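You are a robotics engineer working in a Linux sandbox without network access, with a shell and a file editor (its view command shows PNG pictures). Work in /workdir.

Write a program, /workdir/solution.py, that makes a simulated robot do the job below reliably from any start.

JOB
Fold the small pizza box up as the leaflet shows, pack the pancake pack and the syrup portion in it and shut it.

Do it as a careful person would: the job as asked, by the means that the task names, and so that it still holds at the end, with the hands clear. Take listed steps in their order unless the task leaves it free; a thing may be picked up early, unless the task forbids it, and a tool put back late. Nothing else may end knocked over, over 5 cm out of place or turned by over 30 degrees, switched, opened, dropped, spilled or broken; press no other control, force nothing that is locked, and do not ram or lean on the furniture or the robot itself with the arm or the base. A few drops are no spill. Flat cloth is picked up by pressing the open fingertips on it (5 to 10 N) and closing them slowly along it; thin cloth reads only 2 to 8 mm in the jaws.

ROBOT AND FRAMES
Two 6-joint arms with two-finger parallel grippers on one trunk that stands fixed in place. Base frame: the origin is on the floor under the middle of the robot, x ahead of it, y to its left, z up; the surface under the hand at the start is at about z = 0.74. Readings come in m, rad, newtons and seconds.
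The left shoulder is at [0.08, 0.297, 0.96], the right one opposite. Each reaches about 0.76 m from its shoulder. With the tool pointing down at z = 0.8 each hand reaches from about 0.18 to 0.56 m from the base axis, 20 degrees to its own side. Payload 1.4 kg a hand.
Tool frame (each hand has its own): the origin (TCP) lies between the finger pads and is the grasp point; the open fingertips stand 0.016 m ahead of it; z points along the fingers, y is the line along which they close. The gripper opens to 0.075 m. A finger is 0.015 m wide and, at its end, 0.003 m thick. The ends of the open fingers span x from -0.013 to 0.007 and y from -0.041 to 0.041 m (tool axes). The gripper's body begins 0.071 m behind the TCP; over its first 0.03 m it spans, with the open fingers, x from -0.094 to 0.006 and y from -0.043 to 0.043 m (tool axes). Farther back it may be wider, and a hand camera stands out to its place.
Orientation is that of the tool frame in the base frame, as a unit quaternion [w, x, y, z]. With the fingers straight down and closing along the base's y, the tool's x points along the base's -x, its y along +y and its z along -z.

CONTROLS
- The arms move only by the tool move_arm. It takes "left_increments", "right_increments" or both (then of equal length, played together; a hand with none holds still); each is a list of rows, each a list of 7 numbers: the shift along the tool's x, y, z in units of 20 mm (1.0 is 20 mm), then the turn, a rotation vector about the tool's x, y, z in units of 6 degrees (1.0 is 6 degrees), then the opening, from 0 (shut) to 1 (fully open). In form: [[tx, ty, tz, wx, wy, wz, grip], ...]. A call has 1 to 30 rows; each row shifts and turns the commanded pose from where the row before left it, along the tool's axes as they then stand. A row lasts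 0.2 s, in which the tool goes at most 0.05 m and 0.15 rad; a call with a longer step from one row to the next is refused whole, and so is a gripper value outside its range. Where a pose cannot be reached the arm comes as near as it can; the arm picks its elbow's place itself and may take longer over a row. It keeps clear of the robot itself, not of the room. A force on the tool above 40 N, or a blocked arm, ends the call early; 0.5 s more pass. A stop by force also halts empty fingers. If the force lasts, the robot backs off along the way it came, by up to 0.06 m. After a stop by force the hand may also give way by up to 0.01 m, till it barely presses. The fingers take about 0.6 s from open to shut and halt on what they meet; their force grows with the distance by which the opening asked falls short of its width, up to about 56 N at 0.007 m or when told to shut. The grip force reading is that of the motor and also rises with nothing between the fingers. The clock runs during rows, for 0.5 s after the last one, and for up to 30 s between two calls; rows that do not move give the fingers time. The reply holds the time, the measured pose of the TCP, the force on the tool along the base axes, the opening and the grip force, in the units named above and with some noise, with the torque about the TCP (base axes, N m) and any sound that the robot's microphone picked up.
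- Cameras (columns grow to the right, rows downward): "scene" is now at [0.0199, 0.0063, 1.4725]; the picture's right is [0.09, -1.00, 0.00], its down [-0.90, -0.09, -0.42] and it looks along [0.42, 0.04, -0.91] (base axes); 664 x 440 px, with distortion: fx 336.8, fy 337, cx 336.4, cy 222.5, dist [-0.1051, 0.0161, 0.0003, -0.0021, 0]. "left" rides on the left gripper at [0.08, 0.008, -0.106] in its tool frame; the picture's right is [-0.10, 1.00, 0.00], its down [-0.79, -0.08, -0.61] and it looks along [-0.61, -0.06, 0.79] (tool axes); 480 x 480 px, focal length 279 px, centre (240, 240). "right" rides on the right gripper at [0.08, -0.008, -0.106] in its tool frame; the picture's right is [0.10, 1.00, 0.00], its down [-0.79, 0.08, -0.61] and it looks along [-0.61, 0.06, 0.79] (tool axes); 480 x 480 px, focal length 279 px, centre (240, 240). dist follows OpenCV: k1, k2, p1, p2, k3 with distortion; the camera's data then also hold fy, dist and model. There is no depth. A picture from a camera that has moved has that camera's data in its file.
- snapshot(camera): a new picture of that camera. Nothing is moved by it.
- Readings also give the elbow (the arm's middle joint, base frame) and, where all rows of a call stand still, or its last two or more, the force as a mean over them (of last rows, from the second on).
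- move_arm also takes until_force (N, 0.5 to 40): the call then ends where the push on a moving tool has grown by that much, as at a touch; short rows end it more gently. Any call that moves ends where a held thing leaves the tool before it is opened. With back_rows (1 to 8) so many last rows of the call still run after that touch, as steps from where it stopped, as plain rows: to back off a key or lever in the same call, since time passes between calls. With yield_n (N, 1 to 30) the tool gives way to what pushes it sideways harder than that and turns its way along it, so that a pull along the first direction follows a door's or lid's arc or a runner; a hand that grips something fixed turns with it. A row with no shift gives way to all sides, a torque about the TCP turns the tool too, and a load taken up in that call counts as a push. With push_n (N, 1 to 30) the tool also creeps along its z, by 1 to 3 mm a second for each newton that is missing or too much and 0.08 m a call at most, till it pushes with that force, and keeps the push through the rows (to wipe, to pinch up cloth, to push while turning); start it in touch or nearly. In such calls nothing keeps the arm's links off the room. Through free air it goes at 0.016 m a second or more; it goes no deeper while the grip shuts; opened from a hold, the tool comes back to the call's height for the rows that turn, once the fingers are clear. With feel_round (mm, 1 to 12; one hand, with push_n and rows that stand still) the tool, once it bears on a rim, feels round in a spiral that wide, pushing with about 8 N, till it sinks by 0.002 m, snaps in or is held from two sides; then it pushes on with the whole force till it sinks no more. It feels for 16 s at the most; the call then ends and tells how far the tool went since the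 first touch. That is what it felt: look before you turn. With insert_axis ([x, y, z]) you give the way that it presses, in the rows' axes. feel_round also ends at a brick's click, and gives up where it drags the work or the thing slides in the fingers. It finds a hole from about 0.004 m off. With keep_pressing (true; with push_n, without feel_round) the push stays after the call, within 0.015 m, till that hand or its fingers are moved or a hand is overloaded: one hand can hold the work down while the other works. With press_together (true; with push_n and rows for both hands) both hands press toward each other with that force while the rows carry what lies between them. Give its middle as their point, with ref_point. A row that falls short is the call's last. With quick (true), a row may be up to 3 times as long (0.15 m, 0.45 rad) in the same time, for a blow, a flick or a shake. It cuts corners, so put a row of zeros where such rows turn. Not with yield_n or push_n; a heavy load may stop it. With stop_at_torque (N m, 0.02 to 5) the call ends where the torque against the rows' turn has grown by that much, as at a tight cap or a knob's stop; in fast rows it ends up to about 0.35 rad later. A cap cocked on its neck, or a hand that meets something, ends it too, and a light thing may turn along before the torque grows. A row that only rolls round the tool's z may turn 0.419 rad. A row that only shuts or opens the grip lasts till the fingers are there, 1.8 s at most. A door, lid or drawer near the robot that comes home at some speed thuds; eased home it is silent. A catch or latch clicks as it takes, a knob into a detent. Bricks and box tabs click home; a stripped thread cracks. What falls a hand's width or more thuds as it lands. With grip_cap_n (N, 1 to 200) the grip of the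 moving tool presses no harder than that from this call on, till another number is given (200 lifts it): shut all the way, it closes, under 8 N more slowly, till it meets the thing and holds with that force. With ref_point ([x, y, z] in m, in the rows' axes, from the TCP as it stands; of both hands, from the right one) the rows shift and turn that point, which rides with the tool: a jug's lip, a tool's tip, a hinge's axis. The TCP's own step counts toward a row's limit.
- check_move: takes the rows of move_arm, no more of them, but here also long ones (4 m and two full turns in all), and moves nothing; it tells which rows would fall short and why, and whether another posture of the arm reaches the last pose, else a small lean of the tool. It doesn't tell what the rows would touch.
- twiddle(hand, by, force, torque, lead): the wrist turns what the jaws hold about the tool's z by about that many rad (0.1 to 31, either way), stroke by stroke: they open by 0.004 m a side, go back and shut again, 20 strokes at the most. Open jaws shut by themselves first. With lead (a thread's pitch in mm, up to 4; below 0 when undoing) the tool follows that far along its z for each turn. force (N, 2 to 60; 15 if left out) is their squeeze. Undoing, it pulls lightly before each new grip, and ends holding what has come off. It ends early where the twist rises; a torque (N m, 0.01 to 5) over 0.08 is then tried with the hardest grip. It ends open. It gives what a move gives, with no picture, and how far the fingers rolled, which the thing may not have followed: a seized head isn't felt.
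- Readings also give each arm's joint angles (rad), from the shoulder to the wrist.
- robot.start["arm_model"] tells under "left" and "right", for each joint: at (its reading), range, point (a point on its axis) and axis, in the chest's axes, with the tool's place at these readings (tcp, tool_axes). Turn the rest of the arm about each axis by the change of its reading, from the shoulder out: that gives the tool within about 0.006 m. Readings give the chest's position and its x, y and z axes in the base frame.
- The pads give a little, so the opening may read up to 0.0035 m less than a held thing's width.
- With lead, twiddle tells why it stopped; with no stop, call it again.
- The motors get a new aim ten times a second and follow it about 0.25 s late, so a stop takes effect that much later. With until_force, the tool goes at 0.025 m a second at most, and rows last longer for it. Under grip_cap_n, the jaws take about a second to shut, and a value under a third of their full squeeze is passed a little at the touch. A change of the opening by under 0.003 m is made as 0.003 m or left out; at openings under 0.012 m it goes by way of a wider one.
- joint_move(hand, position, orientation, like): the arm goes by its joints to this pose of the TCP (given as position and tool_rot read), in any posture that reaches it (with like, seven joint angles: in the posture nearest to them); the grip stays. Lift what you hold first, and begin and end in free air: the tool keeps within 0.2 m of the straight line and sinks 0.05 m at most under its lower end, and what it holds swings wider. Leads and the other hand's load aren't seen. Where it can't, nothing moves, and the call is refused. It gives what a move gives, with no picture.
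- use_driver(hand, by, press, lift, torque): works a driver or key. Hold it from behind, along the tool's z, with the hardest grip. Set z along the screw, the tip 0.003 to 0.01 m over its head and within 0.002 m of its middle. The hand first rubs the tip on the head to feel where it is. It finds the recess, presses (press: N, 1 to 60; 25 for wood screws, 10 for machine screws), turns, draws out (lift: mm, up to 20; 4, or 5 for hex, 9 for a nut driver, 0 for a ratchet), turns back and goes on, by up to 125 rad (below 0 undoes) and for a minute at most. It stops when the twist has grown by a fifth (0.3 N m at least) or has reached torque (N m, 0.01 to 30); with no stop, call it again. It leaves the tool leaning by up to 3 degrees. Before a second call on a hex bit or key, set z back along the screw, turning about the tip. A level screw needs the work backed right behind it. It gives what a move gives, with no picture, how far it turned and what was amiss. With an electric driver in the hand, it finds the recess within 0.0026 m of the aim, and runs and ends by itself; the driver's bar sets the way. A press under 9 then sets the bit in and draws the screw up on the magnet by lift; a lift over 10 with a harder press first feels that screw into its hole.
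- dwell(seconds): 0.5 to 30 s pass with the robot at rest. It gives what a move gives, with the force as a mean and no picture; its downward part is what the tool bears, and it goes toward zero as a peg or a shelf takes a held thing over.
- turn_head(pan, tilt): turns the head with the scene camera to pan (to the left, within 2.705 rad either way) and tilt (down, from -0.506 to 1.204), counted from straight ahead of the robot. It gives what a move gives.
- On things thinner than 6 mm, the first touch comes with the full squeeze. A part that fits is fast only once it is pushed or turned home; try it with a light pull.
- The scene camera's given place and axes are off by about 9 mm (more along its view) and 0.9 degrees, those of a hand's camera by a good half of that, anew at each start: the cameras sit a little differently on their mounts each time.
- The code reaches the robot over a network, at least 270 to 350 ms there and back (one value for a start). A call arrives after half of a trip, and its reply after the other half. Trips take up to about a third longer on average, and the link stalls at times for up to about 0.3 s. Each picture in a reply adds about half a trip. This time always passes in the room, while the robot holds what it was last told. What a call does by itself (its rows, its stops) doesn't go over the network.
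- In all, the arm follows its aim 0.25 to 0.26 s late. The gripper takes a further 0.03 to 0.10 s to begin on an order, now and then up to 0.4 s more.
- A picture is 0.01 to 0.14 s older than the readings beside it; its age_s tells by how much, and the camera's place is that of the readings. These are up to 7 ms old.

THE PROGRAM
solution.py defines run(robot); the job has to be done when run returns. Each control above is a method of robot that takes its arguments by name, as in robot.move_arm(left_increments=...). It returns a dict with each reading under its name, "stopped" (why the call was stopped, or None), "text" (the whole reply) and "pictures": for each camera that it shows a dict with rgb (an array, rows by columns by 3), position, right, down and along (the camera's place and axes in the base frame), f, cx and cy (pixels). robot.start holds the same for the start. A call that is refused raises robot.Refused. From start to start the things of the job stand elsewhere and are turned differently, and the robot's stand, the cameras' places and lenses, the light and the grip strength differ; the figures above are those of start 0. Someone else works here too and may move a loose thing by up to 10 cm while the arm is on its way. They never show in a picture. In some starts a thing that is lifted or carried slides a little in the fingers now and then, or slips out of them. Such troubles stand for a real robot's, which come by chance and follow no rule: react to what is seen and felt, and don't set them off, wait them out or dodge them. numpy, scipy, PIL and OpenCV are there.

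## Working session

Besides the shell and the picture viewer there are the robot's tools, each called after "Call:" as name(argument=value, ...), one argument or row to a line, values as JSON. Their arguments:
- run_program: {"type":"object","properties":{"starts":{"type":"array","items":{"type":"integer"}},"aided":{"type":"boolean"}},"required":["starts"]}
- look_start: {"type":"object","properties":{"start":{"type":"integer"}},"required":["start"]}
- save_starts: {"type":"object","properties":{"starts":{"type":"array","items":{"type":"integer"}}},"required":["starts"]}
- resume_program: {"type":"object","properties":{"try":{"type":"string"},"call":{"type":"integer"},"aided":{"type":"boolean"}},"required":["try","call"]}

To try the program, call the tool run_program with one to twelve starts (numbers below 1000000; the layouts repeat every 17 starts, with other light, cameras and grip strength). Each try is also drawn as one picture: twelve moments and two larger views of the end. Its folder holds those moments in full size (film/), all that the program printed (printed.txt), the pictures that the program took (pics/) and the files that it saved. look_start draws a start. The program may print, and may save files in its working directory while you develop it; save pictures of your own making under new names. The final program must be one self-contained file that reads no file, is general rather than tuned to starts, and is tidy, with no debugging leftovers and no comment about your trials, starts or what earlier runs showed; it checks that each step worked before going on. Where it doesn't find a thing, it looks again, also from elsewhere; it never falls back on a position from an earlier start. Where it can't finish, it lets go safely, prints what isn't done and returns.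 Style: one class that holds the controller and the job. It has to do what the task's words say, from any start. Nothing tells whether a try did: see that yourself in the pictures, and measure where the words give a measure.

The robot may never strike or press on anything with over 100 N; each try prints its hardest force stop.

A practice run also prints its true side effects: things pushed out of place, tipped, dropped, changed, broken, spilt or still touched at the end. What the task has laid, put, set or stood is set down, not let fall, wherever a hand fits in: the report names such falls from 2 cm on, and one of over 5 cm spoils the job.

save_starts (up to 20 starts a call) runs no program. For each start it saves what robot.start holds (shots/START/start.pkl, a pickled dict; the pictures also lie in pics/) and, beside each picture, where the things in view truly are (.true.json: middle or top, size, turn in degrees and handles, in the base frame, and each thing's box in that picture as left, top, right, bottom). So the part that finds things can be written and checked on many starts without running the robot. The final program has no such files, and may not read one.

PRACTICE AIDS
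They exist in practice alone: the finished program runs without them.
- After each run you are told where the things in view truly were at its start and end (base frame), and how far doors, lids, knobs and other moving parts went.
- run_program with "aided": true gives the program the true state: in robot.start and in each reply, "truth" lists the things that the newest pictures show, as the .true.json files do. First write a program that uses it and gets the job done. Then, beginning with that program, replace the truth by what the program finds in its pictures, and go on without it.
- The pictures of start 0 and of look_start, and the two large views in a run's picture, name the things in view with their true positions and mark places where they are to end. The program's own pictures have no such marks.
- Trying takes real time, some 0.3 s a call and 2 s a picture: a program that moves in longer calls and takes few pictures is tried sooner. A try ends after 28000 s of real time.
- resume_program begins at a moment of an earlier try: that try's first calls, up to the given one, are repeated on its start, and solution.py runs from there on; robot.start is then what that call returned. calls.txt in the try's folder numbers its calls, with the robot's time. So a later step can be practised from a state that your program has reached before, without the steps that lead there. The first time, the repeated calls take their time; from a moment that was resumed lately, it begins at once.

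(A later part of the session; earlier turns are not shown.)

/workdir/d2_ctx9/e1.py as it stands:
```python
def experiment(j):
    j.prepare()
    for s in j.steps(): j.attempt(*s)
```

```bash
cd /workdir; cat d2/g_job.py d2/y_dev.py
```

```text
    # ---- The steps of the leaflet

    def holding(self, hand, y, press, away=15):
        """A hold on the card's middle line, the hand leaning toward its own end of the box."""
        lean, headings = (away, (160, 190, 130)) if hand == self.front else (-away, (215, 190, 240))
        return Way(hand, lambda *R: [pin(vec(0, y, 3), turn(X, lean) @ down(*R), press)], [(h, p) for p in (18, 8, 26) for h in headings])

    def ready(self, work, hold=None):
        """Makes room for some work, and sets the other hand's hold or parks that hand."""
        self.place((work, hold))
        self.park(work[0].hand if hold else self.other(work[0].hand))
        if hold:
            self.move(hold.hand, self.approach(hold, self.room_for(work)[1])[0], tag="hold")

    def take(self, hand, path, cap=200):
        """Ends a path with card between the jaws."""
        self.move(hand, path, cap, "take")
        if self.width(hand) < 0.8:
            raise Mishap("the card is not in the jaws")

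    def slope(self, names):
        return max(0, sum(self.angle[name] for name in names))

    def prising(self, hand, names, out, length, spots):
        return Way(hand, lambda crease, R0: prise(crease, out, length, R0, min(20, self.slope(names))), spots)

    def prise_up(self, way, names, enough):
        """Bends a panel that lies flat till it stays high enough for a finger to get under its edge."""
        for k in range(4):
            if self.slope(names) > enough:
                return
            plant, roll, leave = self.approach(way._replace(options=way.options[2 * k:] + way.options[:2 * k]))
            self.move(way.hand, plant + roll, 16, "roll")
            self.move(way.hand, leave)
            self.see(**{names[0]: self.angle[names[0]] + 12})
        raise Mishap("an edge won't rise")

    def either(self, job):
        """Makes ready for a job of one manoeuvre with whichever hand has more room for it, and gives that manoeuvre."""
        jobs = [job(hand) for hand in (self.back, self.front)]
        self.place(*jobs)
        work, _ = max(jobs, key=lambda job: min(20, self.room_for(*job)[0]))
        self.park(self.other(work[0].hand))
        return work[0]

    def side_job(self, name, hand, stage):
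        out = X if name == "RS" else -X

        def fold(crease, R0):
            take, radius = clamp(crease, out, 51, R0, np.clip(self.angle[name], 16, 66), 20)
            return take, swing(crease, out, radius, R0, 70, 138, 80), [step(width=36, rows=3), step(by=60 * Z)]

        end = 1 if hand == self.back else -1
        spots = [(81.5 * out + y * end * Y, down(-90 * end, lean)) for y in (0, 35, -35, 62, -62) for lean in (20, 28, 12)]
        return [self.prising(hand, [name], out, 51, spots) if stage == "lift" else Way(hand, fold, spots)], None

    def fold_side(self, name):
        if self.angle[name] < 16:
            self.prise_up(self.either(lambda hand: self.side_job(name, hand, "lift")), [name], 16)
        way = self.either(lambda hand: self.side_job(name, hand, "fold"))
        take, fold, leave = self.approach(way)
        self.take(way.hand, take)
        self.move(way.hand, fold[:len(fold) // 2 + 2], tag="fold")
        self.move(way.hand, fold[len(fold) // 2 + 2:] + leave)
        self.see(**{name: 76})

    def ear(self, name, tops=(135, 125, 105, 85), start=None):
        side, end = 1 if name[0] == "R" else -1, 1 if name[1] == "B" else -1

        def make(top, lean, flip):
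            up, inward = hinge(side * X, min(84, self.angle[name[0] + "S"] + 3))
            foot = vec(81.5 * side, 83.2 * end, 1.5) + 24 * up
            return twist(foot, up, end * Y, inward, 38, 25, flip, lean, self.angle[name] if start is None else start, top, 60)

        return Way(self.back if end > 0 else self.front, make, product(tops, (0, 15, -15), (1, -1)))

    def ear_job(self, names):
        hold = self.holding(self.front, -170, 12) if names[0][1] == "B" else self.holding(self.back, 170, 12)
        return [self.ear(name, *more) for name in names for more in (([85], 0), ([130], 42))], hold

    def fold_ears(self, names):
        _, hold = job = self.ear_job(names)
        self.ready(*job)
        for name in names + names:
            if self.angle[name] < 64:
                way = self.ear(name) if self.angle[name] < 30 else self.ear(name, (135, 125))
                take, fold, leave = self.approach(way)
                self.take(way.hand, take)
                self.move(way.hand, fold, tag="twist")
                self.move(way.hand, leave)
                self.see(**{name: 60})
        self.move(hold.hand, UNPIN)

    def front_ways(self):
        def make(crease, R0):
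            take, reach = clamp(crease, -Y, 52, R0, np.clip(self.slope(("IW", "WT")), 17, 55), 30)
            rise = [step(on_front(wall, bend, reach - 3.4), turn(-X, wall + bend - 90) @ R0, M=-100 * X, F=hinge(-Y, wall)[1], rows=1)
                    for wall, bend in between((0, 60), (92, 25))] + [step(M=-100 * X, F=2 * Y, rows=3)]
            return take, rise, [step(on_front(60, 30, reach - 3.4), R0, rows=6), step(width=50, rows=3), step(by=45 * Z)]

        spots = [(vec(0, -141, 0), down(180, pitch)) for pitch in (15, 22, 8)]
        return Way(self.front, make, spots), self.prising(self.front, ("IW", "WT"), -Y, 52, spots), self.holding(self.back, 72, 18, 25)

    def raise_front(self):
        way, lift, hold = self.front_ways()
        if self.slope(("IW", "WT")) < 16:
            self.ready([lift, way])
            self.prise_up(lift, ("IW", "WT"), 16)
        self.ready([way], hold)
        take, rise, leave = self.approach(way)
        self.take(way.hand, take)
        self.move(way.hand, rise, tag="rise")
        self.move(way.hand, leave)
        self.move(hold.hand, UNPIN)
        self.see(FW=44, IW=20)

    def rolling(self):
        def steady(lean):
            return [side_grip("LS", self.angle["LS"], 50, lean)[0] + [on_side("LS", 90, 50, lean, F=-3 * Z, rows=3), step(F=-9 * Z, rows=2)]]

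        return [Way(self.front, lambda: roll_over(self.angle["FW"], self.slope(("IW", "WT"))), [()])], Way(self.back, steady, product((25, 18, 32)))

    def seating(self, y=-87):
        return Way(self.back, lambda heading, x: [pin(vec(x, y, 55), down(heading, 8, 27), 8), [step(F=-19 * Z), step(F=-19 * Z, rows=2)]],
                   product((245, 232, 220), (-55, -40)))

    def seat_tabs(self):
        """While the front hand pinches the front wall, the other presses on its top till the tabs click home."""
        y = -87
        for _ in range(5):
            self.move(self.front, [step(width=0, rows=5)], 10)
            touch, press = self.approach(self.seating(y))
            self.move(self.back, touch, tag="seat")
            tip, clicks = (self.pose(self.back)[0] - self.box[0]) @ self.box[1], self.clicks
            if tip[2] > 45:
                self.move(self.back, press, tag="seat")
                self.move(self.front, [step(width=17, rows=4)], tag="ease")
                self.move(self.back, [step(F=-23 * Z), step(F=-23 * Z, rows=2)], tag="seat")
            else:
                y -= 3.5 * np.sign(tip[1] + 83)
            self.move(self.back, UNPIN)
            if self.clicks > clicks:
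                return

    def lock_front(self):
        (way,), hold = job = self.rolling()
        self.ready(*job)
        push, over, pinch = self.approach(way)
        self.move(way.hand, push, tag="push")
        self.move(way.hand, over[:7], tag="over")
        self.move(way.hand, over[7:], tag="over")
        self.take(way.hand, pinch)
        self.move(hold.hand, [step(rows=2), step(width=30, rows=3), step(by=60 * Z)])
        self.tray = pinch[0]
        self.see(RS=88, LS=88, RF=90, LF=90, FW=90, WT=68, IW=111)
        self.place(([self.seating()], None))
        self.seat_tabs()
        self.free_tray()
        self.see(WT=82, IW=98)
        if self.angle["FW"] > 80:
            press = Way(self.front, lambda pitch: [pin(vec(0, -83, 55), down(-90, pitch), 27)], product((0, -8, 8)))
            self.ready([press])
            self.move(press.hand, self.approach(press)[0], tag="press")
            self.move(press.hand, UNPIN)
            self.see(WT=87, IW=92)

    def grip_tray(self):
        """The front hand holds the tray from now on."""
        if not self.tray:
            path, = self.approach(Way(self.front, lambda pitch: [tray_grip(pitch)], product((15, 25, 5))))
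            self.take(self.front, path, TRAY_GRIP)
            self.tray = dict(path[0], **path[1], width=0)

    def free_tray(self):
        if self.tray:
            self.tray = None
            self.move(self.front, [step(width=40, rows=3), step(by=60 * Z)])

    def back_ways(self):
        def make(crease, R0):
            take, reach = clamp(crease, Y, 42.3, R0, np.clip(self.angle["FL"], 19, 55), 32)
            return (take, lift_lid(R0, reach, (0, 0, 58), (30, 10, 15), (50, 10, -5), (62, 10, -10), (34, 4, 12)),
                    lift_lid(R0, reach, (34, 4, 12), (60, 10, -5), (92, 12, -12), (48, 5, 5)) + [step(width=40, rows=3), step(by=45 * hinge(Y, 60)[0])])

        spots = [(vec(0, 300.7, 0), down(180, pitch)) for pitch in (20, 28, 12)]
        return (Way(self.back, make, spots), self.prising(self.back, ["FL"], Y, 42.3, spots), self.holding(self.back, 260, 15),
                Way(self.front, tuck, product((22, 15, 28))))

    def raise_back(self):
        self.free_tray()
        way, lift, hold, ears = self.back_ways()
        if self.angle["FL"] < 18:
            self.ready([lift, way])
            self.prise_up(lift, ["FL"], 18)
        self.place(([way, hold], ears))
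        self.park(self.front)
        self.move(hold.hand, self.approach(hold, self.choose(ears)[2])[0], tag="hold")
        self.move(ears.hand, self.approach(ears)[0], tag="tuck")
        self.move(hold.hand, UNPIN)
        self.angle.update(RB=98, LB=98)
        take, first, second = self.approach(way)
        self.take(way.hand, take)
        self.move(way.hand, first, tag="first")
        self.angle.update(BW=34, LID=4, FL=12, RB=80, LB=80)
        self.move(ears.hand, UNTUCK)
        self.grip_tray()
        self.move(way.hand, second, tag="second")
        self.see(BW=36, LID=5, FL=10)

    def shoving(self):
        def make(pitch):
            first = shove(pitch, self.angle["BW"], self.angle["LID"], 145, 18)
            stops = (55, 14, 130, 30), (75, 18, 105, 42), (88, 24, 85, 50), (90, 32, 75, 55)
            return [[dict(first, p=first["p"] + vec(0, 30, -22)), dict(first, speed=10)] + [shove(pitch, *stop, 1.5, speed=15) for stop in stops],
                    [shove(pitch, *stop, speed=20) for stop in (stops[1], (50, 14, 130, 30), (28, 8, 145, 18))] + [step(by=40 * Y)]]

        return Way(self.back, make, product((20, 28, 12)))

    def set_back(self):
        self.grip_tray()
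        self.place(([self.shoving()], None))
        push, ease = self.approach(self.shoving())
        self.move(self.back, push, tag="shove")
        self.move(self.back, ease)
        self.see(BW=39, LID=11)

    def wing(self, name):
        def make(end, lean, flip):
            out, (p, up, inward) = X if name == "RW" else -X, on_lid(self.angle["BW"], self.angle["LID"], 118)
            return twist(p + 77.2 * out, up, out, inward, 26, 30, flip, lean, self.angle[name], end, 130)

        return Way(self.back, make, product((138, 128), (20, 10, 0), (1, -1)))

    def flap(self):
        return Way(self.back, lambda end, pitch: bend_flap(self.angle["BW"], self.angle["LID"], self.angle["FL"], pitch, end), product((115, 105), (35, 45, 25)))

    def fold_flap(self, name, way, rest):
        self.grip_tray()
        self.place(([way], None))
        take, fold, leave = self.approach(way)
        self.take(way.hand, take)
        self.move(way.hand, fold, tag="fold")
        self.move(way.hand, leave)
        self.see(**{name: rest})

    # ---- The whole job

    def let_go(self):
        self.tray = None
        for hand in HANDS:
            self.play({hand: sample(self.aim[hand], [step(rows=2), step(width=max(40, self.width(hand) + 8), rows=3), step(by=50 * Z, speed=15)], ROOM)})
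        self.park(*HANDS)

    def attempt(self, what, done, act, *arguments):
        """Does a step till it is seen to be done."""
        self.note("==", what, self.ncall)
        for _ in range(4):
            if done():
                return
            try:
                act(*arguments)
            except Mishap as mishap:
                print(f"{what}: {mishap}")
                self.note("MISHAP", mishap)
                self.let_go()
                self.see()
        if not done():
            raise Unfinished(what)

    def prepare(self):
        self.park(*HANDS)
        views = [self.survey()]
        self.things = {name: self.spot(name, views[0], 700)[1] for name in SIZES}
        self.calibrate(views + self.tour("left") + self.tour("right"))
        self.see()

    def steps(self):
        past = lambda limit, *names: lambda: min(self.angle[name] for name in names) > limit
        return [("folding the first side up", past(69, "RS"), self.fold_side, "RS"),
                ("folding the second side up", past(69, "LS"), self.fold_side, "LS"),
                ("folding the front ears in", past(62, "RF", "LF"), self.fold_ears, ["RF", "LF"]),
                ("folding the back ears in", past(62, "RB", "LB"), self.fold_ears, ["RB", "LB"]),
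                ("raising the front wall", past(32, "FW"), self.raise_front),
                ("locking the front wall", past(80, "FW", "IW"), self.lock_front),
                ("raising the back wall", past(20, "BW"), self.raise_back),
                ("creasing the lid", past(8, "LID"), self.set_back),
                ("folding the first wing", past(64, "RW"), lambda: self.fold_flap("RW", self.wing("RW"), 72)),
                ("folding the second wing", past(64, "LW"), lambda: self.fold_flap("LW", self.wing("LW"), 72)),
                ("folding the flap", past(50, "FL"), lambda: self.fold_flap("FL", self.flap(), 60))]

import pickle,time
np.set_printoptions(precision=0,suppress=True,linewidth=200)
SHORT={'right side':'RS','left side':'LS','right front ear':'RF','left front ear':'LF','right back ear':'RB','left back ear':'LB','front wall':'FW','wall top':'WT','inner wall':'IW','back wall':'BW','lid':'LID','right lid wing':'RW','left lid wing':'LW','lid flap':'FL'}
def out(*a): open('out.txt','a').write(' '.join(map(str,a)).replace('. ',' ').replace('.]',']').replace('np.float64','').replace('np.int64','')+'\n')
def I(v): return '['+' '.join(str(int(round(x))) for x in v)+']'
QUIET=True
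CAMS=('scene','left','right')
class Dev(PizzaBoxJob):
    def __init__(s,robot):
        s.logs=[]; s.T={k:0 for k in SHORT.values()}; s.tr={}; s.ncall=0; s.fresh=set(); s.front,s.back=HANDS
        class Rb:
            start=robot.start if len(robot.start.get('pictures',()))==3 else pickle.load(open('/workdir/shots/15/start.pkl','rb')); Refused=robot.Refused
            def __getattr__(_,k):
                def f(**a):
                    r=getattr(robot,k)(**a); s.ncall+=1; s.absorb(r); s.last=r; return r
                return f
        s.absorb(robot.start)
        PizzaBoxJob.__init__(s,Rb())
    def absorb(s,r):
        s.fresh=set()
        for t in r.get('truth') or []:
            n=t['name'].replace('small pizza box ',''); s.tr[n]=t; s.fresh.add(SHORT.get(n,n))
            if n in SHORT: s.T[SHORT[n]]=t['now']
    def trueangles(s):
        sw={'RS':'LS','RF':'LF','RB':'LB','RW':'LW'}; sw.update({v:k for k,v in sw.items()})
        return dict(s.T) if s.front=='left' else {sw.get(k,k):v for k,v in s.T.items()}
    def truebox(s):
        t=s.tr['small pizza box']; return vec(t['centre'][0]*1000,t['centre'][1]*1000,TABLE),turn(Z,t['yaw'])*(1 if s.front=='left' else vec(-1,1,1))
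    def memo(s): return pickle.loads(pickle.dumps({k:v for k,v in vars(s).items() if k not in('robot','logs','reply','last') and not callable(v)}))
    def look(s,name):
        v=PizzaBoxJob.look(s,name)
        s.logs.append(dict(cam=name,n=s.ncall,pic=s.last['pictures'][name],r={k:x for k,x in s.reply.items() if k not in('pictures','truth','arm_model','text')},memo=s.memo()))
        return v
    def calibrate(s,views):
        PizzaBoxJob.calibrate(s,views); c,C=s.truebox(); Q=s.box[1]@C.T; s.gauge=(s.box[0]-Q@c,Q); out('gauge',I(s.box[0]-c),'chi2 %.1f'%(s.debug**2).mean(),len(views))
    def mapped(s,p,R): return s.gauge[0]+s.gauge[1]@p,s.gauge[1]@R
    def truething(s,n): t=s.tr[n]; return s.mapped(vec(t['centre'][0]*1000,t['centre'][1]*1000,TABLE),turn(Z,t['yaw']))
    def see(s,**guess):
        s.angle.update(guess); s.guess=guess
        for c in CAMS: s.look(c)
        s.box=s.mapped(*s.truebox()); s.angle=s.trueangles()
        for n in s.things: s.things[n]=s.truething(n)
        if guess: out('   see[%d]'%s.ncall,s.state())
    def state(s):
        t=s.tr.get('small pizza box')
        if not t: return ''
        return 'box%s y%.0f%s '%(I(s.truebox()[0][:2]),t['yaw'],' t%s z%s'%(t['tilt'],t['centre'][2]) if t['tilt'] else '')+' '.join('%s%.0f'%(k,v) for k,v in s.trueangles().items() if abs(v)>1.9)
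    def note(s,*a): out('  #',*a)
    def audit(s,rows):
        m=s.margins(rows); bad={('%s %s'%(k[0][0],k[1]) if k!='arms' else k):int(v) for k,v in m.items() if v<5}
        if bad: out('  tight',bad)
    def show(s,rows,tag,halted):
        r=s.reply; s.logs.append(dict(tag=tag,n=s.ncall,memo=s.memo(),r={k:v for k,v in r.items() if k not in('pictures','truth','text')}))
        if tag in('','travel') and not halted and 'heard' not in r: return
        o='%s[%d]'%(tag,s.ncall); c,B=s.box
        for h in rows:
            p,R=s.pose(h); o+=' %s%s e%s F%s'%(h[0],I((p-c)@B),I((p-s.aim[h][0])@B),I(-vec(*r[h+'_ft_force'])@B))
            if s.width(h)>.5: o+=' w%.0f/%.0f'%(s.width(h),r[h+'_finger_force'])
            e=np.degrees(logm(R@s.aim[h][1].T))@B
            if abs(e).max()>2.5: o+=' r'+I(e)
        ex=[(k[:25],str(r[k])[:70]) for k in r if k not in s.robot.start and not any(w in k for w in('allow','mean','so far','truth','stopped'))]
        out(o,'|',s.state(),ex or '',(r['stopped'] or '')[:70])
    def resume(s,run,n):
        import glob
        l=[l for l in pickle.load(open(glob.glob('/workdir/runs/%s*/log.pkl'%run)[0],'rb')) if l['n']<=n][-1]
        vars(s).update(l['memo']); s.clicks=getattr(s,'clicks',0); s.ncall=n; s.reply=l['r']
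    def save(s): pickle.dump(s.logs,open('log.pkl','wb'))
def run(robot):
    j=Dev(robot); t=time.time()
    try: experiment(j)
    except Unfinished as e: out('UNFINISHED',e)
    except Exception: import traceback; out(''.join(traceback.format_exc().splitlines(True)[-9:]))
    finally: out('END robot %.0f s, real %.0f s, cpu %.0f s, calls %d'%(j.reply['time_s'],time.time()-t,time.process_time(),j.ncall)); j.save()
    if QUIET:
        try: j.show=j.audit=j.note=lambda *a:0; j.let_go(); robot.turn_head(pan=2.5,tilt=-.4)
        except Exception: pass
```

```bash
cd /workdir; cat d2/c_vision.py d2/e_see.py
```

```text
# ---- Pictures. A view is a picture's lens and colour maps with the camera's true place p and axes R.
def given_pose(picture):
    u, _, v = np.linalg.svd(np.c_[picture["right"], picture["down"], picture["along"]])
    return 1000 * vec(*picture["position"]), u @ v


def project(view, points):
    """Pixels of points in the room; far outside the picture for those that the camera can't see."""
    x, y, z = np.moveaxis((points - view["p"]) @ view["R"], -1, 0)
    x, y = x / np.maximum(z, 15), y / np.maximum(z, 15)
    k1, k2, p1, p2, k3 = view.get("dist", [0] * 5)
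    r = np.minimum(x * x + y * y, 2.5)
    d = 1 + r * (k1 + r * (k2 + r * k3))
    u = view["f"] * (x * d + 2 * p1 * x * y + p2 * (r + 2 * x * x)) + view["cx"] - 0.5
    v = view.get("fy", view["f"]) * (y * d + p1 * (r + 2 * y * y) + 2 * p2 * x * y) + view["cy"] - 0.5
    return np.where((z > 15)[..., None], np.stack([u, v], -1), -1e4)


def pick(image, pixels, outside=np.nan):
    flat = np.float32(pixels).reshape(-1, pixels.shape[-2], 2)
    values = [cv2.remap(np.float32(image), part, None, cv2.INTER_LINEAR, borderValue=outside) for part in np.array_split(flat, 1 + len(flat) // 30000)]
    return np.concatenate(values).reshape(pixels.shape[:-1])


def paint(view, solids):
    """The pixels covered by convex solids, each given by points on it."""
    mask = np.zeros(view["rgb"].shape[:2], np.uint8)
    for points in solids:
        pixels = project(view, points)
        pixels = pixels[np.abs(pixels).max(1) < 5e3]
        if len(pixels) > 2:
            cv2.fillConvexPoly(mask, cv2.convexHull(np.int32(8 * pixels + 0.5)), 1, shift=3)
    return mask


def develop(view, hidden):
    """Adds the maps: log brightness, warmth of colour, and brown (1) against grey (-1) with 0 for unknown."""
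    rgb = cv2.GaussianBlur(np.float32(view["rgb"]), (0, 0), 0.7)
    light, tint = np.log(rgb.mean(2) + 4), (rgb[..., 0] - rgb[..., 2]) / (rgb.sum(2) + 30)
    grey = (tint < 0.1) & (light > np.percentile(light, 40)) & (hidden == 0)
    cast, level = (np.median(tint[grey]), np.median(light[grey])) if grey.any() else (0, light.mean())
    brown = np.clip((tint - cast - 0.095) / 0.04, -1, 1)
    dark = cv2.morphologyEx(np.uint8((light < level - 0.75) & (brown < 0)), cv2.MORPH_OPEN, np.ones((4, 4)))
    unknown = cv2.dilate(dark, np.ones((5, 5))) | hidden
    view.update(light=light, tint=np.where(unknown, np.nan, tint - cast), brown=np.where(unknown, 0, brown), hidden=hidden)
    return view


BALL = unit(np.array(list(itertools.product((-1, 0, 1), repeat=3)), float))
CUBE = np.array(list(itertools.product((-1, 1), repeat=3)), float)
FINGER = np.array([(x, y, z) for z, xs, ys in ((1, (-9, 7), (-1.5, 5)), (-85, (-60, 9), (-1.5, 32))) for x in xs for y in ys], float)
PALM = vec(-42, 0, -104) + CUBE * (50, 50, 17)
FINGERTIP = vec(5.3, 1.6, -0.5)  # the corner that a hand's camera sees uppermost, from the jaw's face


def edging(outline, gap=6):
    """Points along an outline, in the middle of the card's thickness, and the outward direction at each."""
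    corners, points = np.c_[outline, np.full(len(outline), 1.5)], []
    for a, b in zip(corners, np.roll(corners, -1, 0)):
        n = int(np.linalg.norm(b - a) / gap)
        points += [(a + (b - a) * (i + 0.5) / n, unit(np.cross(b - a, Z))) for i in range(n)]
    return np.array(points).swapaxes(0, 1)


def lineage(name):
    return [name] + lineage(PANELS[name][0]) if PANELS[name][0] else []


CREASES = list(PANELS)[1:]
EDGES = {name: edging(panel[3]) for name, panel in PANELS.items()}
SLABS = {name: np.array([p + z * Z for p in np.r_[EDGES[name][0][::4], np.c_[panel[3], np.full(len(panel[3]), 1.5)]] for z in (-1.5, 1.5)])
         for name, panel in PANELS.items()}
HANGS_ON = np.array([[crease in lineage(name) for crease in CREASES] for name in PANELS for _ in EDGES[name][0]])


def slabs(box, angle):
    return [t + SLABS[name] @ Q.T for name, (t, Q) in placements(angle, box).items()]


def contour(view, placed):
    """The panels' edges as the camera sees them: points, their pixels, and outward directions in the picture."""
    middle, out, normal = (np.concatenate(part) for part in zip(*[
        (t + EDGES[name][0] @ Q.T, EDGES[name][1] @ Q.T, np.tile(Q[:, 2], (len(EDGES[name][0]), 1))) for name, (t, Q) in placed.items()]))
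    sight = view["p"] - middle
    points = middle - normal * np.sign((sight * out).sum(1) * (sight * normal).sum(1))[:, None]
    pixels = project(view, points)
    across = unit(project(view, points + np.cross(normal, out)) - pixels)[:, ::-1] * (1, -1)
    return points, pixels, across * np.sign(((project(view, points + out) - pixels) * across).sum(1))[:, None]


def outline_gaps(view, box, angle, span):
    """For the points on the card's outline, how many pixels farther out the brown ends in the picture."""
    points, pixels, across = contour(view, placements(angle, box))
    covered = pick(paint(view, slabs(box, angle)), pixels[:, None] + across[:, None] * vec(2.5, 4.5)[:, None], 1).max(1)
    offsets = np.arange(-span - 2, span + 2.01, 0.5)
    profile = pick(view["tint"], pixels[:, None] + across[:, None] * offsets[:, None])
    fall, offsets = np.nan_to_num(profile[:, :-4] - profile[:, 4:]), offsets[2:-2]
    peak = (fall * (1 - 0.3 * np.abs(offsets) / span)).argmax(1)
    height = fall[np.arange(len(fall)), peak]
    weight = np.maximum(fall - height[:, None] / 2, 0) * (np.abs(offsets - offsets[peak, None]) < 2.1)
    visible = (covered < 0.3) & np.isfinite(profile[:, len(offsets) // 2 - 2:][:, :9]).all(1)
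    return points, across, weight @ offsets / (weight.sum(1) + 1e-9), visible, visible & (height > 0.03)


def align(views, box, angle, spread, spans):
    """Fits the box's place, its crease angles and the cameras' poses to the outlines in the views.

    `spread` holds how far each may be off: under "box" and under a camera's name (mm, degrees), under a crease's
    name in degrees. Returns the box, the angles, the share of the outline that fits, and the fit's information.
    """
    sigma = [np.r_[[spread.get("box", (0, 0))[0]] * 2, np.radians([spread.get("box", (0, 0))[1]] + [spread.get(c, 0) for c in CREASES])]]
    sigma += [np.r_[[spread[v["name"]][0]] * 3, [np.radians(spread[v["name"]][1])] * 3, 0.4] for v in views]
    sigma, angle = np.concatenate(sigma) + 1e-6, dict(angle)
    moved, n = np.zeros(len(sigma)), 3 + len(CREASES)
    for span in spans:
        placed, rows, gaps, seen = placements(angle, box), [], [], 0
        for i, view in enumerate(views):
            points, across, gap, visible, found = outline_gaps(view, box, angle, span)
            points, across, local = points[found], across[found], (points[found] - view["p"]) @ view["R"]
            pull = view["f"] / local[:, 2:] * np.c_[across, -(across * local[:, :2]).sum(1) / local[:, 2]] @ view["R"].T
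            J = np.zeros((len(points), len(sigma)))
            J[:, :3] = np.c_[pull[:, :2], np.cross(points - box[0], pull)[:, 2]]
            for j, crease in enumerate(CREASES):
                (t, Q), (_, point, out, _) = placed[crease], PANELS[crease]
                J[:, 3 + j] = np.cross(points - t - Q @ vec(*point, 1.5), pull) @ np.cross(Q @ out, Q[:, 2]) * HANGS_ON[found, j]
            J[:, n + 7 * i:n + 7 * i + 7] = np.c_[-pull, -np.cross(points - view["p"], pull), np.ones(len(points))]
            rows.append(J)
            gaps.append(gap[found] - moved[n + 7 * i + 6])
            seen += visible.sum()
        J, gap, change, scale = np.concatenate(rows), np.concatenate(gaps), 0 * moved, max(0.6, span / 5)
        for wide in (3, 1.5, 1, 1):
            weight = 0.25 / (scale ** 2 + ((gap - J @ change) / wide) ** 2)
            information = J.T @ (J * weight[:, None])
            change = np.linalg.solve(information + np.diag(sigma ** -2), J.T @ (weight * gap) - moved / sigma ** 2)
        moved += change
        box = box[0] + vec(*change[:2], 0), expm(change[2] * Z) @ box[1]
        angle.update({c: angle[c] + np.degrees(d) for c, d in zip(CREASES, change[3:])})
        for view, d in zip(views, change[n:].reshape(-1, 7)):
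            view.update(p=view["p"] + d[:3], R=expm(d[3:6]) @ view["R"])
    return box, angle, (np.abs(gap - J @ change) < 1.5).sum() / max(seen, 40), information


def swivel(view, box):
    """Turns a roughly known camera till the flat blank is brown just inside its outline and grey just outside."""
    points, out = (np.concatenate(part) for part in zip(*EDGES.values()))
    free = np.array([all(cv2.pointPolygonTest(np.float32(panel[3]), p[:2], False) < 0 for panel in PANELS.values()) for p in points + 9 * out])
    local = (box[0] + np.stack([points - 9 * out, points + 9 * out])[:, free] @ box[1].T - view["p"]) @ view["R"]
    turns = expm(np.radians(list(itertools.product(np.arange(-13.5, 14, 1.5), np.arange(-13.5, 14, 1.5), np.arange(-9, 10, 3)))))
    inner, outer = (pick(view["brown"], project(dict(view, p=0, R=np.eye(3)), rim @ turns), 0) for rim in local)
    view["R"] = view["R"] @ turns[(inner - outer).sum(1).argmax()]


def fingertip(light, guess):
    """The pixel of a dark finger's tip."""
    u, v = np.int32(guess) - 32
    patch = cv2.resize(np.exp(light[v:v + 64, u:u + 64]), None, fx=4, fy=4, interpolation=cv2.INTER_CUBIC)
    _, labels, stats, _ = cv2.connectedComponentsWithStats(np.uint8(patch < (np.percentile(patch, 2) + np.median(patch)) / 2))
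    rows, columns = np.nonzero(labels == 1 + stats[1:, cv2.CC_STAT_AREA].argmax())
    top = rows < rows.min() + 12
    return vec(u, v) + (vec(columns[top].mean(), rows[top].mean()) + 0.5) / 4 - 0.5


PITCH = 4.0
PLAN = np.mgrid[0:900:PITCH, -720:720:PITCH, TABLE:TABLE + 1][..., 0].transpose(1, 2, 0)


def match(view, image, solids, pose, reach, turns):
    """The score and the pose at which convex solids on the table cover a map best, within reach of a pose."""
    plan, best = pick(image, project(view, PLAN), 0), (-9, pose)
    allowed = np.linalg.norm(PLAN - pose[0], axis=-1) < reach
    for axes in turn(Z, turns) @ pose[1]:
        rays = [pose[0] + solid @ axes.T - view["p"] for solid in solids]
        shadows = [(view["p"] - pose[0] + ray * (TABLE - view["p"][2]) / np.minimum(ray[:, 2:], -60))[:, 1::-1] / PITCH for ray in rays]
        half = min(200, int(max(np.abs(part).max() for part in shadows)) + 6)
        shape = np.zeros((2 * half + 1,) * 2, np.uint8)
        for part in shadows:
            cv2.fillConvexPoly(shape, cv2.convexHull(np.int32(8 * (part + half) + 0.5)), 1, shift=3)
        rim = cv2.dilate(shape, np.ones((7, 7))) - shape
        score = np.where(allowed, cv2.filter2D(plan, -1, np.float32(shape / shape.sum() - rim / rim.sum()) / 2, borderType=cv2.BORDER_CONSTANT), -9)
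        if score.max() > best[0]:
            best = score.max(), (PLAN.reshape(-1, 3)[score.argmax()], axes)
    return best


def find_edge(view):
    """A point of the table's near edge and the direction from there across the table."""
    reach, heading = (a.ravel() for a in np.meshgrid(np.arange(130, 420, 4.0), np.arange(-30, 30.1, 1)))
    axes = turn(Z, heading)
    light = np.where(view["hidden"], np.nan, view["light"])
    line = lambda ahead: pick(light, project(view, (reach[:, None] * X + TABLE * Z + ahead * axes[..., 0])[:, None]
                                             + np.linspace(-360, 360, 40)[:, None] * axes[:, None, :, 1]))
    best = np.nan_to_num(np.clip(line(7) - line(-7), -0.5, 0.5)).sum(1).argmax()
    return vec(reach[best], 0, TABLE), axes[best, :, 0]


def find_leaflet(view):
    """The middle, the axes and the half sizes of the leaflet, a light sheet with brown drawings that leans back."""
    half, length, lean = 210, 297, turn(Y, 27)
    light = np.where(view["hidden"] | (view["brown"] > 0.5), np.nan, view["light"])
    rim = [(y * Y, lean @ Z, -X) for y in np.linspace(-half, half, 16)[1:-1]]
    rim += [(side * half * Y + s * lean @ Z, -side * Y, side * Y) for side in (1, -1) for s in np.linspace(10, 200, 8)]
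    inner, outer = np.array([(p + 7 * a, p + 7 * b) for p, a, b in rim]).swapaxes(0, 1)
    face = np.array([y * Y + s * lean @ Z for y in np.linspace(-170, 170, 6) for s in (45, 125, 200)])
    drawings = cv2.blur(np.float32(view["brown"] > 0), (25, 25))
    best = vec(660, 50, 0)
    for reach, gap in ((vec(240, 300, 36), vec(8, 15, 3)), (vec(10, 20, 4), vec(2, 4, 1))):
        poses = best + np.array(list(itertools.product(*[np.arange(-r, r + 0.1, g) for r, g in zip(reach, gap)])))
        axes = turn(Z, poses[:, 2])
        at = lambda image, points: pick(image, project(view, (poses * (1, 1, 0) + TABLE * Z)[:, None] + points @ axes.swapaxes(1, 2)))
        score = np.nan_to_num(np.clip(at(light, inner) - at(light, outer), -0.2, 0.2)).mean(1) / 0.2
        score += np.nan_to_num(np.minimum(at(drawings, face), 0.1)).mean(1) * 5
        best = poses[score.argmax()]
    axes = turn(Z, best[2]) @ lean
    return vec(*best[:2], TABLE) + axes @ vec(15, 0, length / 2), axes, vec(15, half, length / 2)


# The things to pack: their sizes, and points on their skins.
SIZES = {"pancake pack": vec(115, 52, 22), "syrup portion": vec(48, 48, 18)}
SKINS = {"pancake pack": (CUBE + Z) * (56, 25, 10),
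         "syrup portion": np.concatenate([turn(Z, np.arange(0, 360, 30)) @ point for point in (vec(24, 0, 18), vec(20, 0, 0))])}

    # ---- Seeing

    def camera(self, name, given, flaws, skew):
        """The true pose of a camera from the given one."""
        p, R = given
        if name in HANDS:
            c, C = self.mount[name]
            p, R = true_pose(name, flaws[name], p - R @ C.T @ c, R @ C.T)
            p, R = p + R @ c, R @ C
        return p + R @ skew[name][:3], R @ expm(skew[name][3:])

    def look(self, name):
        picture = self.robot.snapshot(camera=name)["pictures"][name]
        view = dict(picture, name=name, given=given_pose(picture))
        view["p"], view["R"] = self.camera(name, view["given"], self.flaws, self.skew)
        solids = []
        for hand in HANDS:
            (p, R), width = self.pose(hand), self.width(hand)
            solids += [p + (FINGER + width / 2 * Y) * (1, side, 1) @ R.T for side in (1, -1)] + [p + PALM @ R.T]
            if hand != name:
                solids += [c + (r + 3) * BALL for c, r in zip(hull(hand, p, R, width), HULL[:, 4])]
        return develop(view, paint(view, solids))

    def survey(self):
        """Finds the flat blank with the arms out of the way. If its lid lies to the left, the job is done in mirror image."""
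        flat, middle = slabs(ROOM, self.angle), (vec(420, 0, TABLE), np.eye(3))
        for pan, tilt in ((0.05, 1.12), (0.05, 0.95), (0.4, 1.1), (-0.3, 1.1)):
            self.reply = self.robot.turn_head(pan=pan, tilt=tilt)
            view = self.look("scene")
            pose = match(view, view["brown"], flat, middle, 600, np.arange(0, 360, 4))[1]
            (origin, axes), _, share, _ = align([dict(view)], pose, self.angle, dict(box=(30, 8), scene=(7, 0.7)), (6, 4, 3, 2, 2))
            if share > 0.6:
                mirrored = axes[0, 0] > 0
                self.box = origin, axes * vec(-1 if mirrored else 1, 1, 1)
                self.front, self.back = HANDS[::-1] if mirrored else HANDS
                self.edge, self.leaflet = find_edge(view), find_leaflet(view)
                return view
        raise Unfinished("the blank is not to be seen")

    def vantage(self, hand, target, swing, pitch, roll, distance):
        """The waypoint in the room from which a hand's camera has the target above its fingers."""
        ray = target - FOOT[hand]
        R = down(np.degrees(np.arctan2(ray[1], ray[0])) + swing, pitch, roll)
        return step(target - R @ (self.mount[hand][0] + distance * unit(vec(-0.35, 0, 1))), R, width=OPEN)

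    def visit(self, hand, targets, way):
        """Brings a hand's camera to one of the targets from a given side, if there is room for that."""
        for distance, target in itertools.product((230, 280, 330), targets):
            goal = self.vantage(hand, target, *way, distance)
            rows = self.rows(hand, [goal], ROOM)
            if self.margin({hand: rows}) > 25 and self.clearance(hand, rows)[0] > 50:
                self.travel(hand, goal, ROOM)
                return True
        return False

    def tour(self, hand):
        """Pictures of the blank from many sides."""
        targets = sorted((self.box[0] + self.box[1] @ vec(x, y, 0) for x in (0, 60, -60) for y in (-70, 20, 110, 200)),
                         key=lambda p: np.linalg.norm(p - FOOT[hand] * (0, 0.5, 1) - 400 * X))
        ways = ((0, 10, 0), (60, 10, 0), (35, 28, -25), (0, 10, -35), (-60, 10, 0), (-35, 28, 25), (0, 10, 35), (0, -15, 0), (0, 35, 0))
        views = [self.look(hand) for way in ways if self.visit(hand, targets, way)]
        self.park(hand)
        return views

    def calibrate(self, views):
        """Finds the arms' flaws and the cameras' skew that explain where the views show the blank and the fingertips."""
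        doubt = np.r_[6, 6, 9, [0.011] * 3, [3.3, 3.3, 6, 0.006, 0.006, 0.005] * 2,
                      np.tile(np.r_[8, 3, 1.3, np.radians([0.5, 0.15, 0.3, 1.9, 1.7, 2.8]), 1, 1.1, 1.1], 2), 30, 30, 0.1]
        tips = {hand: (FINGERTIP + self.width(hand) / 2 * Y) * np.array([(1, 1, 1), (1, -1, 1)]) for hand in HANDS}
        mine = {name: [view for view in views if view["name"] == name] for name in ("scene", *HANDS)}

        def unpack(x):
            x = x * doubt
            flaws = {hand: USUAL_FLAWS[hand] + d for hand, d in zip(HANDS, x[18:42].reshape(2, 12))}
            return flaws, dict(zip(mine, x[:18].reshape(3, 6))), vec(*x[42:44], 0), expm(x[44] * Z)

        def predicted(name, given, flaws, skew, shift, spin):
            p, R = self.camera(name, given, flaws, skew)
            return self.box[0] + (p - self.box[0] - shift) @ spin, spin.T @ R

        def tip_pixels(hand, skew):
            c, C = self.mount[hand]
            return project(dict(mine[hand][0], p=c + C @ skew[:3], R=C @ expm(skew[3:])), tips[hand])

        def sighted(view, first):
            if first and view["name"] in HANDS:
                swivel(view, self.box)
                align([view], self.box, self.angle, {view["name"]: (25, 8)}, (20, 14, 10))
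            *_, share, information = align([view], self.box, self.angle, {view["name"]: (25, 8)}, (7, 5, 3, 2, 2))
            spread = np.linalg.inv(information[-7:, -7:] + np.diag(vec(*[100] * 3, 1, 1, 1, 0.4) ** -2))[:6, :6] / 3
            weight = np.linalg.cholesky(np.linalg.inv(spread + np.diag(vec(*[0.4] * 3, *[0.0012] * 3) ** 2))).T
            return *view["given"], view["p"], view["R"], weight * (share > 0.6)

        def misfits(x):
            model = unpack(x)
            errors = [(tip_pixels(hand, model[1][hand]) - seen[hand]).ravel() / 0.5 for hand in HANDS]
            for name, (c, C, p, R, weight) in sightings.items():
                c, C = predicted(name, (c, C), *model)
                error = apply(weight, np.c_[c - p, logm(C @ R.swapaxes(1, 2))])
                errors.append((error / (1 + (error ** 2).sum(1, keepdims=True) / 25) ** 0.25).ravel())
            return np.concatenate(errors + [x])

        x = np.zeros(len(doubt))
        light = {hand: np.percentile([view["light"] for view in mine[hand]], 80, axis=0) for hand in HANDS}
        seen = {hand: [fingertip(light[hand], guess) for guess in tip_pixels(hand, np.zeros(6))] for hand in HANDS}
        for first in (True, False):
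            for view in views:
                view["p"], view["R"] = predicted(view["name"], view["given"], *unpack(x))
            sightings = {name: columns([sighted(view, first) for view in mine[name]], 0, range(5)) for name in mine}
            fit = least_squares(misfits, x, max_nfev=12)
            x = fit.x
        self.debug = fit.fun
        self.flaws, self.skew, shift, spin = unpack(x)
        self.box = self.box[0] + shift, spin @ self.box[1]
        for hand in HANDS:
            self.aim[hand] = (*true_pose(hand, self.flaws[hand], *self.command[hand]), *self.aim[hand][2:])

    def spot(self, name, view, reach):
        """The score and the pose of a thing to pack in a view, beside the box and the leaflet."""
        origin, axes, size = self.leaflet
        others = [origin + CUBE * (size + 8) @ axes.T] + slabs(self.box, self.angle)
        others += [p + SKINS[other] @ R.T for other, (p, R) in self.things.items() if other != name]
        warm = np.where(cv2.dilate(paint(view, others), np.ones((5, 5))), 0, np.nan_to_num(np.clip((view["tint"] - 0.05) / 0.025, -1, 1)))
        pose = self.things.get(name, (vec(420, 0, TABLE), np.eye(3)))
        oblong = SIZES[name][0] > SIZES[name][1]
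        for reach, turns in ((reach, np.arange(0, 180, 9)), (25, np.arange(-12, 13, 3))):
            score, pose = match(view, np.float32(warm), [SKINS[name]], pose, reach, turns if oblong else [0])
        return score, pose
```

```bash
cd /workdir; cat d2/zoff.py d2/e3.py d2/e1.py d2/f.sh d2/x.sh d2/m.py; cat d2/old2/g_lid.py | head -120; ls runs | tail -14; d2/f.sh "RF|LF|RS|LS" 220 105
```

```text
# offline job object
import glob,pickle
src=''.join(open(f).read() for f in sorted(glob.glob('/workdir/d2/[a-y]_*.py')))
exec(compile(src,'src','exec'),globals())
def out(*a): pass
def offline(n=15):
    class Rb: start=pickle.load(open(f'/workdir/shots/{n}/start.pkl','rb')); Refused=Exception
    j=Dev(Rb()); side={'left':1,'right':-1}
    for h in HANDS: j.aim[h]=(vec(270,420*side[h],960),down(30*side[h],5),np.zeros(6),75)
    return j
def replay(l,j=None):
    "the job as it stood at a logged look, and that view"
    keep=j is not None
    j=j or offline(15)
    if not keep: 
        m=pickle.loads(pickle.dumps(l['memo']))
        if 'tr' not in m: m['tr']=m.pop('things'); m['angle'].pop('floor')
        vars(j).update(m)
    j.reply=l['r']
    class Rb:
        def snapshot(_,camera): return dict(pictures={camera:l['pic']})
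    j.robot=Rb(); return j,PizzaBoxJob.look(j,l['cam'])
CAMS=('scene',)
def experiment(j):
    j.resume(*RES)
    for s in j.steps()[6:]:
        j.note("==",s[0]); s[2](*s[3:])
def experiment(j):
    j.prepare()
    for s in j.steps()[:4]: j.attempt(*s)
#!/bin/bash
# newest log, with the given panels dropped: f.sh "RB|LB" [width] [run]
/workdir/d2/o.sh "$3" 400 | sed -E "s/ (${1:-zz})-?[0-9]+//g; s/ +/ /g" | cut -c1-${2:-170}
#!/bin/bash
# x.sh eN run call : build an experiment that resumes there
cd /workdir; cat d2/[a-y]_*.py d2/$1.py > solution.py; echo "RES=('$2',$3)" >> solution.py; python3 -c "import ast;ast.parse(open('solution.py').read())"
import sys,glob,cv2,numpy as np
# montage of a run's pictures: m.py run [pattern] [cols] [height]
d=sorted(glob.glob(f'/workdir/runs/{sys.argv[1]}*'))[-1]; pats=(sys.argv[2] if len(sys.argv)>2 else '').split(',')
fs=[f for f in sorted(glob.glob(d+'/pics/*.png')) if any(p in f.split('/')[-1] for p in pats)]; cols=int(sys.argv[3]) if len(sys.argv)>3 else 4; H=int(sys.argv[4]) if len(sys.argv)>4 else 360
ims=[]
for f in fs:
    im=cv2.imread(f)
    if im.shape[1]>500: im=im[20:400,140:520]
    im=cv2.resize(im,(H,H),interpolation=cv2.INTER_CUBIC if H>im.shape[0] else cv2.INTER_AREA); cv2.putText(im,f.split('/')[-1][:-4],(4,14),0,.5,(0,255,255),1); ims.append(im)
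ims+=[0*ims[0]]*(-len(ims)%cols)
cv2.imwrite('/workdir/tmp/a.png',np.vstack([np.hstack(ims[i:i+cols]) for i in range(0,len(ims),cols)]))

    # ---- The back wall and the lid

    def tray_grip(self, x=0, pitch=15, tip=0, lift=0, **more):
        """The front wall between the jaws, the tray tipped forward about its front edge."""
        tilt = turn(X, tip)
        return step(vec(x, -88, lift) + tilt @ vec(0, 5, 30), tilt @ down(180 * (self.front == "left"), pitch), **more)

    def tuck(self, pitch):
        """The open fingers push both back ears in and then hold the tray's floor down."""
        return [step(vec(0, 130, 85), down(90, pitch), width=52), step(vec(0, 130, 18), speed=15), step(vec(0, 75, 14), F=-2 * Y, speed=10),
                step(vec(0, 73, 3), F=-1 * Y, speed=5), step(F=-14 * Z)]

    def lift_lid(self, R0, reach, start, end, pull=0):
        """The flap in the jaws, between two (back wall, lid, flap) angles."""
        return [step(self.on_lid(wall, lid, 163.1)[0] + reach * hinge(Y, wall + lid + flap)[0], turn(X, wall + lid + flap - 90) @ R0,
                     F=hinge(Y, wall)[1] + pull * hinge(Y, wall + lid)[0], rows=1) for wall, lid, flap in np.linspace(start, end, 2 + int(np.abs(np.subtract(end, start)).max() / 6))[1:]]

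    def on_lid(self, wall, lid, s):
        """The point s along the lid, the way along it, and its inner face's normal."""
        up, inward = hinge(Y, wall + lid)
        return vec(0, 86.5, 1.5) + 51.1 * hinge(Y, wall)[0] + s * up, up, inward

    def wing(self, side, flip, lean, end):
        p, up, inward = self.on_lid(self.angle["BW"], self.angle["LID"], 118)
        return self.twist(p + 77.2 * side * X, up, side * X, inward, 26, 30, flip, lean, self.angle["RW" if side > 0 else "LW"], end, 130)

    def flap(self, pitch, end, low=22):
        """Takes the flap by its tip and folds it, lowering the lid as the hand tilts."""
        wall0, lid, start = self.angle["BW"], self.angle["LID"], self.angle["FL"]
        R0 = down(180 * (self.front == "left"), pitch)

        def held(wall, angle, back=0, **more):
            crease, slope = self.on_lid(wall, lid, 163.1)[0], wall + lid + angle
            return step(crease + (22 + back) * hinge(Y, slope)[0], turn(X, slope - 90) @ R0, **more)

        take = [held(wall0, start, 45, width=44), held(wall0, start, speed=15), step(width=0, rows=4)]
        fold = [held(wall, angle, M=X * min(130, 5 * (angle - start)), rows=1) for wall, angle in np.linspace((wall0, start), (low - lid, end), 16)[1:]]
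        leave = [held(wall, angle, rows=1) for wall, angle in np.linspace((low - lid, end), (wall0 - 5, 0.6 * end), 7)[1:]]
        return take, fold + [step(M=130 * X, rows=3)], leave + [step(width=30, rows=3), held(wall0 - 5, 0.6 * end, 45, speed=20)]

    def shove(self, pitch, wall, lid, s, tilt=None, **more):
        """One finger bears on the back of the lid at s; without a tilt, the other one bears on the back wall."""
        p, _, inward = self.on_lid(wall, lid, s)
        p, width = p - 3 * inward, 0
        if tilt is None:
            along, inward = hinge(Y, wall)
            _, dy, dz = vec(0, 86.5, 1.5) + 38 * along - 2 * inward - p
            width, tilt = np.hypot(dy, dz), np.degrees(np.arctan2(dy, -dz))
        R = turn(X, tilt - 90) @ down(180 * (self.front == "left"), pitch)
        return step(p, R, width=width, at=(1 if self.front == "left" else -1) * Y * width / 2, **more)

    @property
    def near(self):
        """The side of the box, +1 or -1, that faces the robot."""
        return 1 if self.front == "left" else -1

    def cradle(self, side, wall, lid, s, lean, roll, flip, rolled=1, gap=0, **more):
        """One finger bears on the back of the lid at s while the other one pushes a wing in."""
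        p, up, inward = self.on_lid(wall, lid, s)
        width, tilt = 33 / np.sin(np.radians(roll)), turn(up, -side * roll * rolled)
        p = p - 4 * inward + side * X * (74 - width * np.cos(np.radians(roll)))
        across = tilt @ X * side
        fingers = tilt @ inward * np.cos(np.radians(lean)) - up * np.sin(np.radians(lean))
        width = min(OPEN, width + gap)
        return step(p, np.c_[np.cross(flip * across, fingers), flip * across, fingers], width=width, at=-flip * Y * width / 2, **more)

    def lip(self, lid, pitch, gap=0, roll=27, **more):
        """One finger bears on the top of the lid while the other one pushes the flap in."""
        p, up, inward = self.on_lid(90, lid, 163.1)
        width = 60 + min(gap, 15)
        R = turn(X, roll + lid - 90) @ down(90 + 90 * self.near, pitch)
        return step(p - 3 * inward + (gap - width + 5) * up, R, width=width, at=-self.near * Y * width / 2, **more)

    def backstop(self, pitch, gap=0, **more):
        """The open fingertips stand behind the back wall."""
        return step(vec(0, 93 + gap, 28), down(-90, pitch), width=OPEN, **more)

    # ---- The contents

    def fetch(self, hand, thing, place, across, grip, cap):
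        """Takes a thing by its width and sets it down in the box, the jaws closing along `across`."""
        centre, yaw, size = thing
        origin, axes = self.box
        height = max(6, size[2] / 2 - 5)
        p = (vec(*centre[:2], TABLE + height) - origin) @ axes
        headings = [yaw - np.degrees(np.arctan2(axes[1, 0], axes[0, 0])) + a for a in ((0, 180) if size[0] > size[1] else range(0, 360, 30))]

        def take(heading, pitch):
            return [step(p + 70 * Z, down(heading, pitch), width=OPEN), step(p + 25 * Z, speed=20), step(p, speed=8), step(width=0, rows=10)]

        def put(heading, pitch):
            goal = vec(*place, 3 + height)
            return [step(goal + 85 * Z, down(heading, pitch), width=0), step(goal + 15 * Z, speed=15), step(goal, F=-1 * Z, speed=5)]

        first, pitch, last = self.choose(lambda a, pitch, b: {hand: take(a, pitch) + put(b, pitch)}, headings, (0, 10, -10, 20, -20), across)
        self.perform({hand: take(first, pitch)}, cap=cap, tag="take")
        self.move(cap=cap, tag="lift", **{hand: [step(p + 25 * Z, speed=10), step(p + 100 * Z, speed=25)]})
        self.play({hand: self.route(hand, self.aim[hand], sample(self.aim[hand], [dict(put(last, pitch)[0], rows=1)], self.box)[0])}, cap, "over")
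        self.move(cap=cap, tag="put", **{hand: put(last, pitch)[1:]})
        self.move(tag="free", **{hand: [step(width=grip + 10, rows=3), step(by=25 * Z, speed=10), step(by=70 * Z)]})
093_start2
093_start3
094_start11
095_start11
096_start15
097_start15
098_start15
099_start15
100_start15
101_start15
102_start15
103_start15
104_start15
105_start15
/workdir/runs/105_start15
 # == raising the back wall
 # place -39 -> 20 cost 2 [0 2 3]
drag[272] r[81 9 32] e[-1 -1 0] F[0 0 -1] w2/58 | box[376 -28] y158 RB68 LB60 FW90 WT84 IW95 
slide[273] r[83 10 32] e[1 0 -1] F[-1 -1 -4] w2/58 | box[376 18] y-179 RB68 LB60 FW90 WT84 IW95 
 see[275] box[376 19] y-178 RB68 LB60 FW90 WT84 IW95
roll[279] r[-1 312 19] e[-1 -1 0] F[-2 -2 -17] w38/13 | box[377 18] y-178 RB68 LB60 FW90 WT84 IW95 FL54 
 see[281] box[382 25] y-180 RB68 LB60 FW90 WT84 IW95 FL21
 # place -6 -> 1 cost 1 [-2 0 1]
drag[284] r[81 10 32] e[-1 0 0] F[0 1 -1] w2/58 | box[381 25] y-180 RB68 LB60 FW90 WT84 IW95 FL21 
slide[285] r[79 7 32] e[-3 -3 0] F[1 1 -5] w2/58 | box[344 29] y-172 RB68 LB60 FW90 WT84 IW95 FL21 
 see[287] box[343 28] y-172 RB68 LB60 FW90 WT84 IW95 FL21
 # place 0 -> 4 cost 1 [0 0 2]
drag[289] r[80 9 33] e[-2 -1 0] F[0 1 0] w2/58 | box[344 28] y-172 RB68 LB60 FW90 WT84 IW95 FL21 
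slide[290] r[80 6 33] e[-2 -4 0] F[-1 2 -4] w2/58 | box[341 31] y-156 RB68 LB60 FW90 WT84 IW95 FL21 
 see[292] box[342 31] y-156 RB68 LB60 FW90 WT84 IW95 FL21
hold[295] r[0 261 4] e[0 1 1] F[-2 1 -16] | box[342 31] y-156 RB68 LB60 FW90 WT84 IW95 FL21 
tuck[298] l[2 66 2] e[2 -7 -1] F[0 0 -17] w52/0 | box[342 31] y-156 RB134 LB68 FW90 WT84 IW95 FL21 
 # choose -14
 File "solution.py", line 1506, in experiment
 j.note("==",s[0]); s[2](*s[3:])
 ~~~~^^^^^^^^
 File "solution.py", line 1336, in raise_back
 take, first, second = self.approach(way)
 ~~~~~~~~~~~~~^^^^^
 File "solution.py", line 1022, in approach
 raise Mishap("there is no room")
<run_path>.Mishap: there is no room

END robot 731 s, real 68 s, cpu 11 s, calls 299
```

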